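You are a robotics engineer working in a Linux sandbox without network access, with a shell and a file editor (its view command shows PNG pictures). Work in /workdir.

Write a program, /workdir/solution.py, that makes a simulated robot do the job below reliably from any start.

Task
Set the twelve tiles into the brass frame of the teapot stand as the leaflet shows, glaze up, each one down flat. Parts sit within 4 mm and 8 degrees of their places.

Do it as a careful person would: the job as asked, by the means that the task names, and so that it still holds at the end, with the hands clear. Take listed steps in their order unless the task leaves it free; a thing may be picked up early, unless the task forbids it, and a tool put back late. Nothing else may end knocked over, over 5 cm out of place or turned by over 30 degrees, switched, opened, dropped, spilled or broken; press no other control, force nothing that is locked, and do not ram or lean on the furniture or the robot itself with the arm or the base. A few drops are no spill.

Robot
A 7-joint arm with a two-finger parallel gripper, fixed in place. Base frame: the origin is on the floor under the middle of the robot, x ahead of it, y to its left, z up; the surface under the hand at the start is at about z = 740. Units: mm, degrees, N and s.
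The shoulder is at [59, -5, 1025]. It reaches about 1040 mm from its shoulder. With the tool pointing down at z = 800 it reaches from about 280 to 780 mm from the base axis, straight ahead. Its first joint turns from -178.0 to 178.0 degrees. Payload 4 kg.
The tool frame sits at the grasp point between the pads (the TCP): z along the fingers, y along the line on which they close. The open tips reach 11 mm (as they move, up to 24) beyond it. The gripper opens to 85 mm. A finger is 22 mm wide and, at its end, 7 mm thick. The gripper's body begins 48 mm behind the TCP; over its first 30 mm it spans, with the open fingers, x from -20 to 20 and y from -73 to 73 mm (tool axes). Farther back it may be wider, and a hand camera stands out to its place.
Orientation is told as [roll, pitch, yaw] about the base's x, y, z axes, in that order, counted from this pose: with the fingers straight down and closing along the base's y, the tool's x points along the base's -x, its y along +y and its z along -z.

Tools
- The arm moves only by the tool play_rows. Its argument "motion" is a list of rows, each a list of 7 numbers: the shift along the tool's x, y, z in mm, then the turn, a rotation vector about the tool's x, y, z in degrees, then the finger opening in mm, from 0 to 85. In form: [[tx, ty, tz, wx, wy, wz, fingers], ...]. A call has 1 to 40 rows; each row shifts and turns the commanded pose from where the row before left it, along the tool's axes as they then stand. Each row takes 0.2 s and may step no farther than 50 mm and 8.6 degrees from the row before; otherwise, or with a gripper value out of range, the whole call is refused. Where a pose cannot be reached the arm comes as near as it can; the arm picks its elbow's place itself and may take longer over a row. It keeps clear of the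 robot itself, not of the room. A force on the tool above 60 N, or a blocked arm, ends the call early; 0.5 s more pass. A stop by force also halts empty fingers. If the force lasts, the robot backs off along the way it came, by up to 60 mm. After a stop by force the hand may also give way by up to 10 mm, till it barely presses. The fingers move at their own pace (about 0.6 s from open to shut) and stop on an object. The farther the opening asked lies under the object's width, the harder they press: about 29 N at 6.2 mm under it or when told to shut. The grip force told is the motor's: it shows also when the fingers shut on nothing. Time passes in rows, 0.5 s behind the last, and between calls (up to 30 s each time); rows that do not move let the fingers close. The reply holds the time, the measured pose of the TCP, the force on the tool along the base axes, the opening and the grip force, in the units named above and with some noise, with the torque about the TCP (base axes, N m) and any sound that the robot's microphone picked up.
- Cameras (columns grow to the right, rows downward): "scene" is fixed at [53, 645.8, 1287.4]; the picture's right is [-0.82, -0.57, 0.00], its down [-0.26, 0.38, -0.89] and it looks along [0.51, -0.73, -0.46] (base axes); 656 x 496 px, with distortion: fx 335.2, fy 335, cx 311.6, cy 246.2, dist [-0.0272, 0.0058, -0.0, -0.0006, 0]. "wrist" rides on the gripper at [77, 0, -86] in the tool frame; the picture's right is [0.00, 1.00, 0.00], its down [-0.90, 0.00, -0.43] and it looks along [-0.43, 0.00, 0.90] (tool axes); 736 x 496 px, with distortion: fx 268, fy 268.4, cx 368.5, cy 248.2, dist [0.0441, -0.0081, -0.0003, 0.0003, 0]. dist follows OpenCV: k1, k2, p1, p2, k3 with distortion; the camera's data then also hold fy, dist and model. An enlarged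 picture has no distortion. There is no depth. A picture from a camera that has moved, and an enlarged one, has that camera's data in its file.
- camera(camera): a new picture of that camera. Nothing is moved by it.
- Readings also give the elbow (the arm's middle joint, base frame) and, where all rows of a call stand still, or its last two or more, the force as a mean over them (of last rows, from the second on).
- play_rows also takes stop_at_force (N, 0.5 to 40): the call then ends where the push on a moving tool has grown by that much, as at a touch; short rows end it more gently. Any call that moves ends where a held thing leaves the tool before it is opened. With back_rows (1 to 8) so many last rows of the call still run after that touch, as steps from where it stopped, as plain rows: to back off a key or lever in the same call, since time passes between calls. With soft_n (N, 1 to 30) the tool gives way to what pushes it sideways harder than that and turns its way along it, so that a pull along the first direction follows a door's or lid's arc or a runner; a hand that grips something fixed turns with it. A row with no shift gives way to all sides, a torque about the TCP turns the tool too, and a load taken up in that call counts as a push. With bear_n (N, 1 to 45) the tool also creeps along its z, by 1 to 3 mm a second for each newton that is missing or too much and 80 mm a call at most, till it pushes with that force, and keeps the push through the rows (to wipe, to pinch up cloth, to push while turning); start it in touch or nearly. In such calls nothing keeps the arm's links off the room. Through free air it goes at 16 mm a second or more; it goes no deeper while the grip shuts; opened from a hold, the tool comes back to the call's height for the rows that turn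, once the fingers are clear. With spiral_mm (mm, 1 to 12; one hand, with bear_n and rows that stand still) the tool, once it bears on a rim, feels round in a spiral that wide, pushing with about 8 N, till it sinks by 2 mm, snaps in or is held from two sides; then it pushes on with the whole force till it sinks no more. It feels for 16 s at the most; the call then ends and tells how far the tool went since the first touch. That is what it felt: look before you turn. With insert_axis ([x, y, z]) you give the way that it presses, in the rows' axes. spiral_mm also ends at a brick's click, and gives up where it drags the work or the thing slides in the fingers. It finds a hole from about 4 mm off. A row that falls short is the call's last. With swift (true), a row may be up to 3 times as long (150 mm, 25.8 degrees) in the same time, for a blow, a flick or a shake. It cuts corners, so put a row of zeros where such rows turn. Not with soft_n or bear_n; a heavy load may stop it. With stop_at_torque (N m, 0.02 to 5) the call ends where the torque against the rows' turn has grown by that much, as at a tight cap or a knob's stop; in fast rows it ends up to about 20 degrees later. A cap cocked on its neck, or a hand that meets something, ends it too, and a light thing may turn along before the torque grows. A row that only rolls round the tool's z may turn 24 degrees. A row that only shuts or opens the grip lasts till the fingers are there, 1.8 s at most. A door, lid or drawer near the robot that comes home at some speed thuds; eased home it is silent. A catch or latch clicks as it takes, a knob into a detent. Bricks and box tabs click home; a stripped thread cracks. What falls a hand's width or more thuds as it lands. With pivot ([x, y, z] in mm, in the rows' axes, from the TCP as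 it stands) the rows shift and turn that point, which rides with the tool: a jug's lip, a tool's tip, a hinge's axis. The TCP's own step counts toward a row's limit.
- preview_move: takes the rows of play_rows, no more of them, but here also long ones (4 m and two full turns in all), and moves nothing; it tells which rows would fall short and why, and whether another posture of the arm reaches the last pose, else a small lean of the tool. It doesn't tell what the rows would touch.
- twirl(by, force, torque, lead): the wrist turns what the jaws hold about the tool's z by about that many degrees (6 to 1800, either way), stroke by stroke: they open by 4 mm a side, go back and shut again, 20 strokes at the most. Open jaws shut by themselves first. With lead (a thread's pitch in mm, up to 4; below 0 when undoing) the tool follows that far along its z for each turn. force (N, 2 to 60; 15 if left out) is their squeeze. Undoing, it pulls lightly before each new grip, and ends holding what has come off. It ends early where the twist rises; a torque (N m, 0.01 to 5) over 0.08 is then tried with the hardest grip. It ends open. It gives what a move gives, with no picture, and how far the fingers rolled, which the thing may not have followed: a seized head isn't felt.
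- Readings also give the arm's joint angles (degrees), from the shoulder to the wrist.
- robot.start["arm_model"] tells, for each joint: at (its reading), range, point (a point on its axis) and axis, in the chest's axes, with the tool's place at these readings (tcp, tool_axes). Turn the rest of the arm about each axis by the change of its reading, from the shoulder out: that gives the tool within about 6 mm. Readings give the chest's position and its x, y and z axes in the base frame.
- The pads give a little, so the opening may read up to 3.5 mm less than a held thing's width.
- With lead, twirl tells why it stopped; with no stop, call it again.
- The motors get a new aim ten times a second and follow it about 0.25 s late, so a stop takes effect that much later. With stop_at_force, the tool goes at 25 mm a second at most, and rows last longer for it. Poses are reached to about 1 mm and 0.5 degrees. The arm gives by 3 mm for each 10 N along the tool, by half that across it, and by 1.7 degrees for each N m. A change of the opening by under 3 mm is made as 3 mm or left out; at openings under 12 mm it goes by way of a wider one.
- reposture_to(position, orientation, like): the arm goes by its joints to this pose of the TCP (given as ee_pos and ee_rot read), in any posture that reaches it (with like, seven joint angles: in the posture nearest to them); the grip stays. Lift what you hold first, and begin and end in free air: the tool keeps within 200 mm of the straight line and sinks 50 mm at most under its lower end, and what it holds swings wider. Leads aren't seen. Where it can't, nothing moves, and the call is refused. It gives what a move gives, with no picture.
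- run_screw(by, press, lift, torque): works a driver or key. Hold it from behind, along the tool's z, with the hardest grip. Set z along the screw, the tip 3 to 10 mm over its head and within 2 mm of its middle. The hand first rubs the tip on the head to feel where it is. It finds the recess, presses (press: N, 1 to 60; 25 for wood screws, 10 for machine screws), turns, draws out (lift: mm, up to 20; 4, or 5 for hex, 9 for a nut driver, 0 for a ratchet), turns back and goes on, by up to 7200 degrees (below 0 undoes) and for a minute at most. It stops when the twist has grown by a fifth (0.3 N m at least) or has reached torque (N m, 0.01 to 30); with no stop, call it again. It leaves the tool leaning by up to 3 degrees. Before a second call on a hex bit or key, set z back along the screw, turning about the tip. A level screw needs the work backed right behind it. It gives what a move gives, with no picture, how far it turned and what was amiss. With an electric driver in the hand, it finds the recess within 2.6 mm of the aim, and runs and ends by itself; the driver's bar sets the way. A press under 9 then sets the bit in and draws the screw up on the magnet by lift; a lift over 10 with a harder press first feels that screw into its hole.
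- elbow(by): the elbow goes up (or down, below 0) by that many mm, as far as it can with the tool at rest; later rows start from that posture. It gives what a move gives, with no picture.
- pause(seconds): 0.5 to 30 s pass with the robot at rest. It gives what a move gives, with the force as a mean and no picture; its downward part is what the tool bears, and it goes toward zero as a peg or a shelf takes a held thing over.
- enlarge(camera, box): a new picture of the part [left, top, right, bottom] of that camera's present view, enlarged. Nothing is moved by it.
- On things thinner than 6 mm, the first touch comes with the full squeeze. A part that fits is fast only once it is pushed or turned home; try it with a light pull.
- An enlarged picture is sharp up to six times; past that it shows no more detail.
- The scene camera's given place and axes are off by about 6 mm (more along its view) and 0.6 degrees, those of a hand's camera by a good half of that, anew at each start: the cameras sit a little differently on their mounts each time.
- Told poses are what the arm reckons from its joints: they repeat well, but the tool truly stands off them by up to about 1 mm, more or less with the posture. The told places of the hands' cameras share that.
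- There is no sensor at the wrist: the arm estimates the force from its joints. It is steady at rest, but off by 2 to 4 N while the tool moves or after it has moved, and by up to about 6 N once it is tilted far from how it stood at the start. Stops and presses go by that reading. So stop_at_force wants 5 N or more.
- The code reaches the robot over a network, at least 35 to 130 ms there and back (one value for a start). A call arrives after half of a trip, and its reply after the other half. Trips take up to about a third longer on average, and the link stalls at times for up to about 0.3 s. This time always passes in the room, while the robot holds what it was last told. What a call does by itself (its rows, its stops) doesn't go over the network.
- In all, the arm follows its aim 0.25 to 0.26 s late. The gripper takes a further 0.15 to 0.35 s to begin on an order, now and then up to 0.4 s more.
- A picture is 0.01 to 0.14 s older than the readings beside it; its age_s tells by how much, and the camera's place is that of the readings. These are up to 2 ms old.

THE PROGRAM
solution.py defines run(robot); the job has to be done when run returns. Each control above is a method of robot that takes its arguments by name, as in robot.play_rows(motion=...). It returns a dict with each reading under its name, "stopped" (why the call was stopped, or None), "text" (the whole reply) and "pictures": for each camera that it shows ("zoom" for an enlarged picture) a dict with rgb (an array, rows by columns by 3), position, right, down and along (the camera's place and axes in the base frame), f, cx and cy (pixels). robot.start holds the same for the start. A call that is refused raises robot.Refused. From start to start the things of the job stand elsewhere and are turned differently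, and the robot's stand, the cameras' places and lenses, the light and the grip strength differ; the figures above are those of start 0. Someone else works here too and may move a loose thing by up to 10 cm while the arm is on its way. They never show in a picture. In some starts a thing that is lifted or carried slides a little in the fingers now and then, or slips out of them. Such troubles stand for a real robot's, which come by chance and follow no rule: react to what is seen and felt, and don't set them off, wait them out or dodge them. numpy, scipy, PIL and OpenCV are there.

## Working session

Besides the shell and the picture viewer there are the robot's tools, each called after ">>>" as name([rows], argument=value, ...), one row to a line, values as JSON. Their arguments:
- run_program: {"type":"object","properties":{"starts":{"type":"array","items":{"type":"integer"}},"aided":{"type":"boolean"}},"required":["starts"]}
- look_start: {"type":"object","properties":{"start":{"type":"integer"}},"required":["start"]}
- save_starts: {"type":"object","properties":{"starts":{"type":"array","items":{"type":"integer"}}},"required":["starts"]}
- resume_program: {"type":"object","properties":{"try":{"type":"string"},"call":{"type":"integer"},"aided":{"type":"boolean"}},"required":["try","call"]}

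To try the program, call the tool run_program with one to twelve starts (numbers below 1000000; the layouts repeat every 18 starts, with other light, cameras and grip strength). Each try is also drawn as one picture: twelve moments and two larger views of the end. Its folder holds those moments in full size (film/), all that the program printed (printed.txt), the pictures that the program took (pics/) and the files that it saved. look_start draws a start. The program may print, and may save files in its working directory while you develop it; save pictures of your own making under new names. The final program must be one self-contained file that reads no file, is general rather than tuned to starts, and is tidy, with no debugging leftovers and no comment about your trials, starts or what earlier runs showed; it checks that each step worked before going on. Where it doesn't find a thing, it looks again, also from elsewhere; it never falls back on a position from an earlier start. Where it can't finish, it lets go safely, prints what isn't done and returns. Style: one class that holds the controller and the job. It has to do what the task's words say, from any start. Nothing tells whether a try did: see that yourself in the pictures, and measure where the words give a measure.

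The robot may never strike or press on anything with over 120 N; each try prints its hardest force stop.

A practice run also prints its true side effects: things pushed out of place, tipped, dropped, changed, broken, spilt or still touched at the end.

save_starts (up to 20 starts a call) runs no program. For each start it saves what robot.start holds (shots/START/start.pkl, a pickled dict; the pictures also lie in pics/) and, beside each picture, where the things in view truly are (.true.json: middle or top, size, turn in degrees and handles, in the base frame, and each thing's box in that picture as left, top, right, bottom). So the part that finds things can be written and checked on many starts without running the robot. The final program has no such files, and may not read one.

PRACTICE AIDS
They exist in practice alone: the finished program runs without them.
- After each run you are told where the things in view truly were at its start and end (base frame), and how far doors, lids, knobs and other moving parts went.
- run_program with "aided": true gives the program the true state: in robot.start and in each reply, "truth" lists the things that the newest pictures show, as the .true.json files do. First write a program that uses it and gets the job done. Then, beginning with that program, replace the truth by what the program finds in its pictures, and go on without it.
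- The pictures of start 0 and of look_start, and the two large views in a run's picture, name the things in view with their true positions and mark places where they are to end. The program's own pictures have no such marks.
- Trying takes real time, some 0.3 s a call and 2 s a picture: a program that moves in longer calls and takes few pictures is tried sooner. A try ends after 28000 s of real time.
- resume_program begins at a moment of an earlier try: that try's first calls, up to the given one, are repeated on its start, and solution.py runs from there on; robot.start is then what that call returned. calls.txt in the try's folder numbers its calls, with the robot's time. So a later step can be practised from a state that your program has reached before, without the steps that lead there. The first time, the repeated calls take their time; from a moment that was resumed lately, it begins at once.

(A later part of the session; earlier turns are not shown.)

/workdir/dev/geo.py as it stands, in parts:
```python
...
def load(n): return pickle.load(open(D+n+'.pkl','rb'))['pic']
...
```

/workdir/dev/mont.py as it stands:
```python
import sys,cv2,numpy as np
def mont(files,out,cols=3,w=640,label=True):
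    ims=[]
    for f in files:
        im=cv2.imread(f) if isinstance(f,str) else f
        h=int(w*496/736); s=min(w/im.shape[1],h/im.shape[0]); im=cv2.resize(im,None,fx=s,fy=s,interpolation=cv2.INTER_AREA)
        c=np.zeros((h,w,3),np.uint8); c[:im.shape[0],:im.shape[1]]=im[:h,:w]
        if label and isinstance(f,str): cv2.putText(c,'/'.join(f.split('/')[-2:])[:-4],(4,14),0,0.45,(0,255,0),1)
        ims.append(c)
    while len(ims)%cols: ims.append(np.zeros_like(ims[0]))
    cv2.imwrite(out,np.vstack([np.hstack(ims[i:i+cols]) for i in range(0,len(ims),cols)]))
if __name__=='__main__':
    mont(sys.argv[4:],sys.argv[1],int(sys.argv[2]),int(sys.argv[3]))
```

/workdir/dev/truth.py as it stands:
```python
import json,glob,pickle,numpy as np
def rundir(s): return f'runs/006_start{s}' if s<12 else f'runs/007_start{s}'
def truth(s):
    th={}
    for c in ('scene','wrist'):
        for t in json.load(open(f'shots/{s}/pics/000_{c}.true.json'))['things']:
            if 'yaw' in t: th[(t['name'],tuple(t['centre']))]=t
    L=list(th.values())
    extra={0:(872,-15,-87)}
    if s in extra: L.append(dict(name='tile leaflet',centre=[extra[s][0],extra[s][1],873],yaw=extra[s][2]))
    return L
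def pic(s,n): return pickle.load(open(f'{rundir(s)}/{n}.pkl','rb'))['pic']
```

View /workdir/my/m1.png

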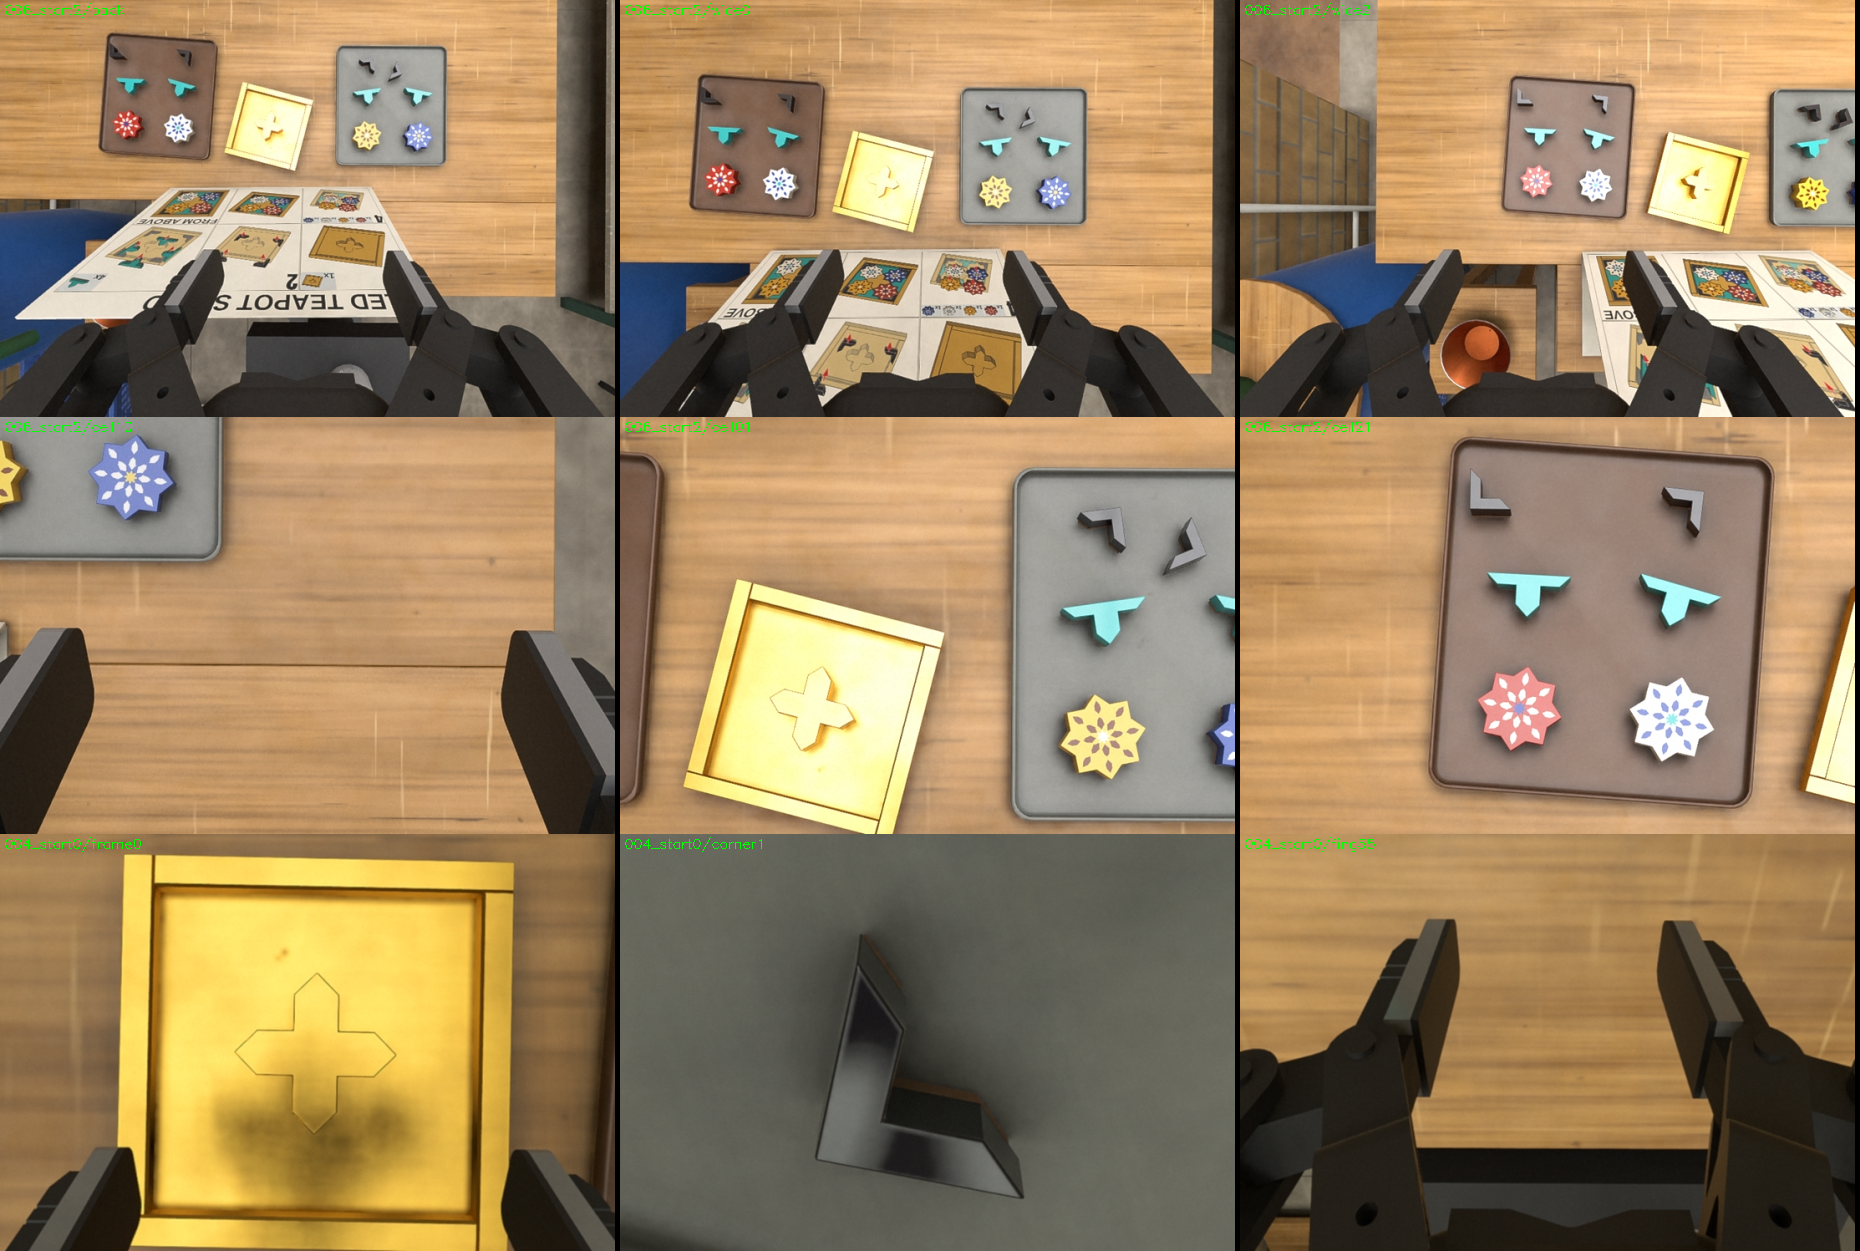

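View /workdir/start0/pics/000_scene.png

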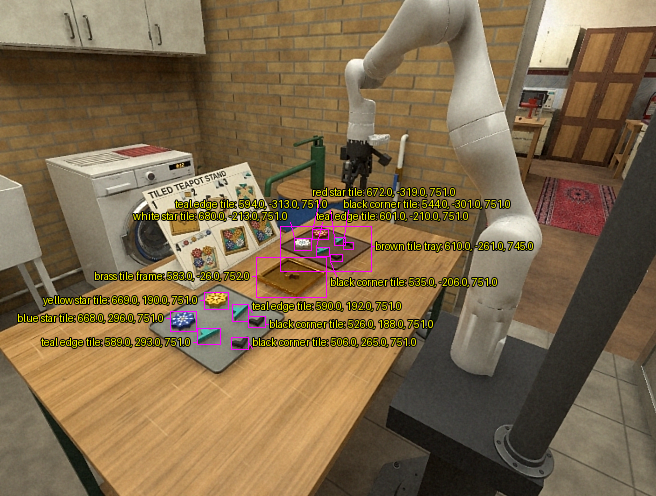

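```bash
cd /workdir; python3 -c "
import sys; sys.path.insert(0,'dev')
from truth import *
for s in range(18):
    T=truth(s); o=f'{s}: '
    for t in T:
        n=t['name']; c=t['centre']; r=np.hypot(c[0]-60,c[1])
        k='F' if 'frame' in n else 'L' if 'leaf' in n else 'T' if 'tray' in n else n.split()[1][0]
        if k in 'FLT' or r>700 or c[2]<750: o+=f\"{k}({c[0]:.0f},{c[1]:.0f},{t['yaw']:.0f}\"+(f' r{r:.0f}' if k not in 'LT' else '')+(' tbl' if c[2]<750 and k in 'ces' else '')+') '
    print(o, sum('tile' in t['name'] and t['name'].split()[1] in ('corner','edge','star') for t in T))
"; ls pics runs/003_start0 | head -40
```

```text
0: F(583,-26,-91 r524) T(610,-261,-94) L(872,-15,-87)  12
1: F(646,102,92 r595) c(730,305,87 r736) c(735,406,-179 r788) e(663,407,91 r728) L(385,121,89) T(634,-134,88)  12
2: F(602,169,76 r568) c(742,348,84 r766) e(675,351,74 r708) c(756,480,-90 r845) e(682,454,87 r770) s(603,459,78 r711) L(382,164,91)  12
3: F(624,167,-66 r588) c(742,-241,-6 r723 tbl) c(730,355,87 r758) c(803,453,93 r870 tbl) e(663,457,91 r757) L(388,117,92)  12
4: F(645,109,88 r595) c(723,-296,-129 r726 tbl) c(716,304,90 r723) c(731,362,-88 r762) e(644,402,94 r709) T(638,-143,91) L(382,116,92)  12
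5: F(618,161,96 r581) c(730,355,87 r758) c(770,569,-12 r910 tbl) e(663,457,91 r757) L(389,161,85) T(650,405,90)  12
6: F(637,119,180 r589) c(835,-249,43 r814 tbl) c(730,306,87 r737) c(709,387,-19 r756) e(663,408,91 r728) T(650,-135,90) L(385,134,96)  12
7: F(670,184,82 r637) c(730,355,87 r758) c(795,547,-160 r916 tbl) e(663,457,91 r757) L(390,97,91)  12
8: F(619,-21,-87 r559) c(448,-356,96 r527 tbl) T(609,250,-88)  12
9: F(629,83,96 r575) c(797,-210,-94 r766 tbl) c(730,255,87 r717) c(779,451,8 r849 tbl) e(663,357,91 r701) L(372,57,91) T(650,305,90)  12
10: F(624,163,111 r587) c(728,-245,127 r712 tbl) c(723,356,88 r753) c(810,539,173 r924 tbl) e(654,457,92 r749) L(385,181,91) T(650,-85,90) T(643,404,91)  12
11: F(626,52,163 r568) c(853,-293,86 r845 tbl) c(738,255,93 r724) c(764,439,-172 r830 tbl) L(372,40,90) T(654,296,96)  12
12: F(606,109,164 r557) c(732,-230,133 r710) c(720,303,91 r726) c(732,438,174 r802) e(647,401,94 r711) L(378,122,92) T(646,-150,93) T(637,348,93)  12
13: F(689,174,91 r653) c(752,-119,-146 r702) c(728,352,91 r755) c(744,498,-178 r846) e(655,450,95 r746) T(650,-85,90) L(375,142,88)  12
14: F(623,104,75 r573) c(831,-154,-144 r786 tbl) c(730,305,87 r736) c(803,374,-3 r832 tbl) e(663,407,91 r728) T(642,-154,85)  12
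15: F(615,102,-23 r564) c(750,-183,-153 r714) c(740,302,79 r744) c(766,365,-167 r795) e(687,412,83 r750) L(374,84,87) T(650,-157,90)  12
16: F(628,50,-8 r570) c(700,-353,-175 r731 tbl) c(720,251,84 r706) c(725,371,144 r761) L(375,21,91) T(650,-185,90)  12
17: F(645,9,-84 r585) c(436,-393,121 r544 tbl) T(612,-248,-88) L(870,-2,-87) T(608,257,-91)  12
pics:

runs/003_start0:
calls.txt
film
film.png
pics
printed.txt
s_frame.pkl
s_frame.png
s_hand.pkl
s_hand.png
s_leaf.pkl
s_leaf.png
solution.py
w_corner.pkl
w_corner.png
w_edge.pkl
w_edge.png
w_frame.pkl
w_frame.png
w_frame2.pkl
w_frame2.png
w_frame3.pkl
w_frame3.png
w_leaf.pkl
w_leaf.png
w_shut.pkl
w_shut.png
w_star.pkl
w_star.png
z_corner.pkl
z_corner.png
z_edge.pkl
z_edge.png
z_frame.pkl
z_frame.png
z_frame2.pkl
z_frame2.png
z_frame3.pkl
```

```bash
cd /workdir; python3 -c "
import sys; sys.path.insert(0,'dev')
from truth import *
print(set((t['name'],t.get('tilt')) for s in range(18) for t in truth(s)))
import pickle
for n in ['frame0','frame3','corner1','edge2','star3','over','fing12']:
    d=pickle.load(open(f'runs/004_start0/{n}.pkl','rb')); p=d['pic']; print(n,p['rgb'].shape,{k:v for k,v in p.items() if k!='rgb'})
print(d['reply'], d['last'])
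for n in ['cell00','cell12']: print(pic(2,n)['rgb'].shape)
s=pickle.load(open('shots/0/start.pkl','rb')); print(s.keys()); print(s['arm_model'])
"; cat runs/006_start0/calls.txt | head -12 | cut -c1-200; python3 dev/mont.py my/m1.png 3 620 runs/004_start0/{edge1,edge3,star1,corner3,frame4,frame9,fing12,fing25,over}.png
```

```text
{('yellow star tile', 0), ('brass tile frame', 0), ('blue star tile', 0), ('grey tile tray', 0), ('black corner tile', 0), ('red star tile', 0), ('white star tile', 0), ('tile leaflet', None), ('teal edge tile', 0), ('tile leaflet', 0), ('brown tile tray', 0)}
frame0 (499, 736, 3) {'position': array([582.1, -26.7, 952.8]), 'right': array([-1.3e-03, -1.0e+00,  1.0e-04]), 'down': array([-1.0e+00,  1.3e-03, -3.0e-04]), 'along': array([ 3.e-04, -1.e-04, -1.e+00]), 'f': 605.1, 'cx': 370.2, 'cy': 255.4, 'age_s': 0.047}
frame3 (499, 736, 3) {'position': array([517.8,  29.3, 934.7]), 'right': array([ 6.411e-01,  7.675e-01, -5.000e-04]), 'down': array([ 0.6924, -0.5781,  0.4317]), 'along': array([ 0.3311, -0.2771, -0.902 ]), 'f': 462.1, 'cx': 374.7, 'cy': 299.6, 'age_s': 0.02}
corner1 (499, 736, 3) {'position': array([595.3, 213.5, 908.3]), 'right': array([ 0.3456, -0.9384,  0.0053]), 'down': array([-0.8476, -0.3096,  0.4311]), 'along': array([-0.4029, -0.1535, -0.9023]), 'f': 1541.6, 'cx': 362.1, 'cy': 253.5, 'age_s': 0.045}
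edge2 (499, 736, 3) {'position': array([565. , 260.3, 908. ]), 'right': array([0.9402, 0.3408, 0.0088]), 'down': array([ 0.304 , -0.8501,  0.4301]), 'along': array([ 0.1541, -0.4016, -0.9027]), 'f': 1025.3, 'cx': 356.6, 'cy': 263.5, 'age_s': 0.023}
star3 (499, 736, 3) {'position': array([694.6, 121.5, 908.4]), 'right': array([-0.9417, -0.3362,  0.0088]), 'down': array([-0.2998,  0.8512,  0.4309]), 'along': array([-0.1523,  0.4031, -0.9024]), 'f': 1033.3, 'cx': 362.2, 'cy': 265.6, 'age_s': 0.031}
over (496, 736, 3) {'position': array([ 5.1290e+02, -5.0000e-01,  1.1905e+03]), 'right': array([ 9.0e-04, -1.0e+00,  1.5e-03]), 'down': array([-1.0e+00, -9.0e-04, -2.8e-03]), 'along': array([ 0.0028, -0.0015, -1.    ]), 'f': 268.0, 'cx': 368.5, 'cy': 248.2, 'fy': 268.4, 'dist': array([ 0.0441, -0.0081, -0.0003,  0.0003,  0.    ]), 'model': 'radial', 'age_s': 0.029}
fing12 (499, 736, 3) {'position': array([526.8,  99.7, 946. ]), 'right': array([-0.0014, -1.    , -0.0014]), 'down': array([-9.042e-01,  6.000e-04,  4.270e-01]), 'along': array([-0.427 ,  0.0019, -0.9042]), 'f': 545.8, 'cx': 369.1, 'cy': 18.7, 'age_s': 0.038}
{'stopped': None, 'text': '2.04 times; it has an f, cx and cy of its own', '2.04 times; it has an f, cx and cy of its own': '', 'truth': [{'name': 'brass tile frame', 'centre': [583.0, -26.0, 752.0], 'size': [150.0, 150.0, 24.0], 'yaw': -91.0, 'tilt': 0, 'foot_top_z': [740.0, 764.0]}, {'name': 'black corner tile', 'centre': [506.0, 265.0, 751.0], 'size': [29.0, 29.0, 15.0], 'yaw': -73.0, 'tilt': 0, 'foot_top_z': [744.0, 759.0]}, {'name': 'teal edge tile', 'centre': [589.0, 293.0, 751.0], 'size': [59.0, 29.0, 15.0], 'yaw': -101.0, 'tilt': 0, 'foot_top_z': [744.0, 759.0]}, {'name': 'blue star tile', 'centre': [668.0, 296.0, 751.0], 'size': [60.0, 60.0, 15.0], 'yaw':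 -97.0, 'tilt': 0, 'foot_top_z': [744.0, 759.0]}, {'name': 'black corner tile', 'centre': [535.0, -206.0, 751.0], 'size': [29.0, 29.0, 15.0], 'yaw': -97.0, 'tilt': 0, 'foot_top_z': [744.0, 759.0]}, {'name': 'teal edge tile', 'centre': [601.0, -210.0, 751.0], 'size': [59.0, 29.0, 15.0], 'yaw': -107.0, 'tilt': 0, 'foot_top_z': [744.0, 759.0]}, {'name': 'white star tile', 'centre': [680.0, -213.0, 751.0], 'size': [60.0, 60.0, 15.0], 'yaw': -104.0, 'tilt': 0, 'foot_top_z': [744.0, 759.0]}, {'name': 'black corner tile', 'centre': [526.0, 188.0, 751.0], 'size': [29.0, 29.0, 15.0], 'yaw': -82.0, 'tilt': 0, 'foot_top_z': [744.0, 759.0]}, {'name': 'teal edge tile', 'centre': [590.0, 192.0, 751.0], 'size': [59.0, 29.0, 15.0], 'yaw': -81.0, 'tilt': 0, 'foot_top_z': [744.0, 759.0]}, {'name': 'yellow star tile', 'centre': [669.0, 190.0, 751.0], 'size': [60.0, 60.0, 15.0], 'yaw': -78.0, 'tilt': 0, 'foot_top_z': [744.0, 759.0]}, {'name': 'black corner tile', 'centre': [544.0, -301.0, 751.0], 'size': [29.0, 29.0, 15.0], 'yaw': 41.0, 'tilt': 0, 'foot_top_z': [744.0, 759.0]}, {'name': 'teal edge tile', 'centre': [594.0, -313.0, 751.0], 'size': [59.0, 29.0, 15.0], 'yaw': -93.0, 'tilt': 0, 'foot_top_z': [744.0, 759.0]}, {'name': 'red star tile', 'centre': [672.0, -319.0, 751.0], 'size': [60.0, 60.0, 15.0], 'yaw': -102.0, 'tilt': 0, 'foot_top_z': [744.0, 759.0]}, {'name': 'grey tile tray', 'centre': [602.0, 243.0, 745.0], 'size': [230.0, 250.0, 11.0], 'yaw': -89.0, 'tilt': 0, 'foot_top_z': [740.0, 751.0]}, {'name': 'brown tile tray', 'centre': [610.0, -261.0, 745.0], 'size': [230.0, 250.0, 11.0], 'yaw': -94.0, 'tilt': 0, 'foot_top_z': [740.0, 751.0]}, {'name': 'tile leaflet', 'centre': [872.0, -15.0, 873.0], 'size': [420.0, 193.0, 265.0], 'yaw': -87.0, 'tilt': 0, 'foot_top_z': [740.0, 1005.0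]}]} {'stopped': None, 'text': "time: 103.0\nee_pos: [449.6, 100.2, 860.2]\nee_rot: [-0.1, 0.2, 179.9]\nforce: [-0.8, 1.7, -1.5]\nmean force: [-0.81, 1.77, -1.5]\ntorque: [-0.24, -0.26, -0.05]\ngrip_width: 12.3\nfinger_force: 0.0\njoint angles: [11.4, 26.8, -3.9, 110.6, 2.5, 42.5, -16.9]\nelbow: [245.9, 32.0, 1401.1]\njoints allow a turn about the tool's z of: [220.0, -250.0]\nchest position: [0.1, -0.1, 1024.8]\nchest axes: [[1.0, 0.0, 0.0], [0.0, 1.0, 0.0], [0.0, 0.0, 1.0]]", 'time': 103.0, 'ee_pos': [449.6, 100.2, 860.2], 'ee_rot': [-0.1, 0.2, 179.9], 'force': [-0.8, 1.7, -1.5], 'mean force': [-0.81, 1.77, -1.5], 'torque': [-0.24, -0.26, -0.05], 'grip_width': 12.3, 'finger_force': 0.0, 'joint angles': [11.4, 26.8, -3.9, 110.6, 2.5, 42.5, -16.9], 'elbow': [245.9, 32.0, 1401.1], "joints allow a turn about the tool's z of": [220.0, -250.0], 'chest position': [0.1, -0.1, 1024.8], 'chest axes': [[1.0, 0.0, 0.0], [0.0, 1.0, 0.0], [0.0, 0.0, 1.0]], 'truth': [{'name': 'brass tile frame', 'centre': [583.0, -26.0, 752.0], 'size': [150.0, 150.0, 24.0], 'yaw': -91.0, 'tilt': 0, 'foot_top_z': [740.0, 764.0]}, {'name': 'black corner tile', 'centre': [506.0, 265.0, 751.0], 'size': [29.0, 29.0, 15.0], 'yaw': -73.0, 'tilt': 0, 'foot_top_z': [744.0, 759.0]}, {'name': 'teal edge tile', 'centre': [589.0, 293.0, 751.0], 'size': [59.0, 29.0, 15.0], 'yaw': -101.0, 'tilt': 0, 'foot_top_z': [744.0, 759.0]}, {'name': 'blue star tile', 'centre': [668.0, 296.0, 751.0], 'size': [60.0, 60.0, 15.0], 'yaw': -97.0, 'tilt': 0, 'foot_top_z': [744.0, 759.0]}, {'name': 'black corner tile', 'centre': [535.0, -206.0, 751.0], 'size': [29.0, 29.0, 15.0], 'yaw': -97.0, 'tilt': 0, 'foot_top_z': [744.0, 759.0]}, {'name': 'teal edge tile', 'centre': [601.0, -210.0, 751.0], 'size': [59.0, 29.0, 15.0], 'yaw': -107.0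, 'tilt': 0, 'foot_top_z': [744.0, 759.0]}, {'name': 'white star tile', 'centre': [680.0, -213.0, 751.0], 'size': [60.0, 60.0, 15.0], 'yaw': -104.0, 'tilt': 0, 'foot_top_z': [744.0, 759.0]}, {'name': 'black corner tile', 'centre': [526.0, 188.0, 751.0], 'size': [29.0, 29.0, 15.0], 'yaw': -82.0, 'tilt': 0, 'foot_top_z': [744.0, 759.0]}, {'name': 'teal edge tile', 'centre': [590.0, 192.0, 751.0], 'size': [59.0, 29.0, 15.0], 'yaw': -81.0, 'tilt': 0, 'foot_top_z': [744.0, 759.0]}, {'name': 'yellow star tile', 'centre': [669.0, 190.0, 751.0], 'size': [60.0, 60.0, 15.0], 'yaw': -78.0, 'tilt': 0, 'foot_top_z': [744.0, 759.0]}, {'name': 'black corner tile', 'centre': [544.0, -301.0, 751.0], 'size': [29.0, 29.0, 15.0], 'yaw': 41.0, 'tilt': 0, 'foot_top_z': [744.0, 759.0]}, {'name': 'teal edge tile', 'centre': [594.0, -313.0, 751.0], 'size': [59.0, 29.0, 15.0], 'yaw': -93.0, 'tilt': 0, 'foot_top_z': [744.0, 759.0]}, {'name': 'red star tile', 'centre': [672.0, -319.0, 751.0], 'size': [60.0, 60.0, 15.0], 'yaw': -102.0, 'tilt': 0, 'foot_top_z': [744.0, 759.0]}, {'name': 'grey tile tray', 'centre': [602.0, 243.0, 745.0], 'size': [230.0, 250.0, 11.0], 'yaw': -89.0, 'tilt': 0, 'foot_top_z': [740.0, 751.0]}, {'name': 'brown tile tray', 'centre': [610.0, -261.0, 745.0], 'size': [230.0, 250.0, 11.0], 'yaw': -94.0, 'tilt': 0, 'foot_top_z': [740.0, 751.0]}, {'name': 'tile leaflet', 'centre': [872.0, -15.0, 873.0], 'size': [420.0, 193.0, 265.0], 'yaw': -87.0, 'tilt': 0, 'foot_top_z': [740.0, 1005.0]}]}
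(499, 736, 3)
(499, 736, 3)
dict_keys(['stopped', 'text', 'time', 'ee_pos', 'ee_rot', 'force', 'torque', 'grip_width', 'finger_force', 'joint angles', 'elbow', 'chest position', 'chest axes', 'pictures', 'arm_model'])
{'at': [-8.69, 28.96, 31.36, 82.8, -15.28, 72.59, -138.46], 'range': [[-175.0, 175.0], [-126.0, 126.0], [-175.0, 175.0], [2.0, 145.0], [-175.0, 175.0], [-117.0, 117.0], [-175.0, 175.0]], 'point': [[60.0, 0.0, -128.4], [59.2, -5.3, 0.0], [158.9, -27.0, 184.1], [263.3, -37.5, 366.5], [416.0, -164.2, 302.3], [491.8, -231.0, 270.4], [491.6, -230.7, 103.0]], 'axis': [[0.0, 0.0, 1.0], [0.1511, 0.9885, 0.0], [-0.4787, 0.0732, -0.8749], [0.5792, 0.7752, -0.252], [-0.7146, 0.6316, 0.3006], [0.6621, 0.7494, -0.0006], [0.0016, -0.0005, 1.0]], 'slides': [False, False, False, False, False, False, False], 'tcp': [491.4, -230.7, -39.1], 'tool_axes': [[-1.0, -0.0013, 0.0016], [-0.0013, 1.0, 0.0005], [-0.0016, 0.0005, -1.0]]}
1 1.4 s play_rows
2 8.0 s reposture_to
3 8.8 s play_rows
4 8.9 s enlarge
5 10.5 s play_rows
6 10.5 s enlarge
7 10.6 s enlarge
8 10.7 s enlarge
9 11.0 s enlarge
10 13.6 s play_rows
11 13.6 s enlarge
12 13.9 s enlarge
```

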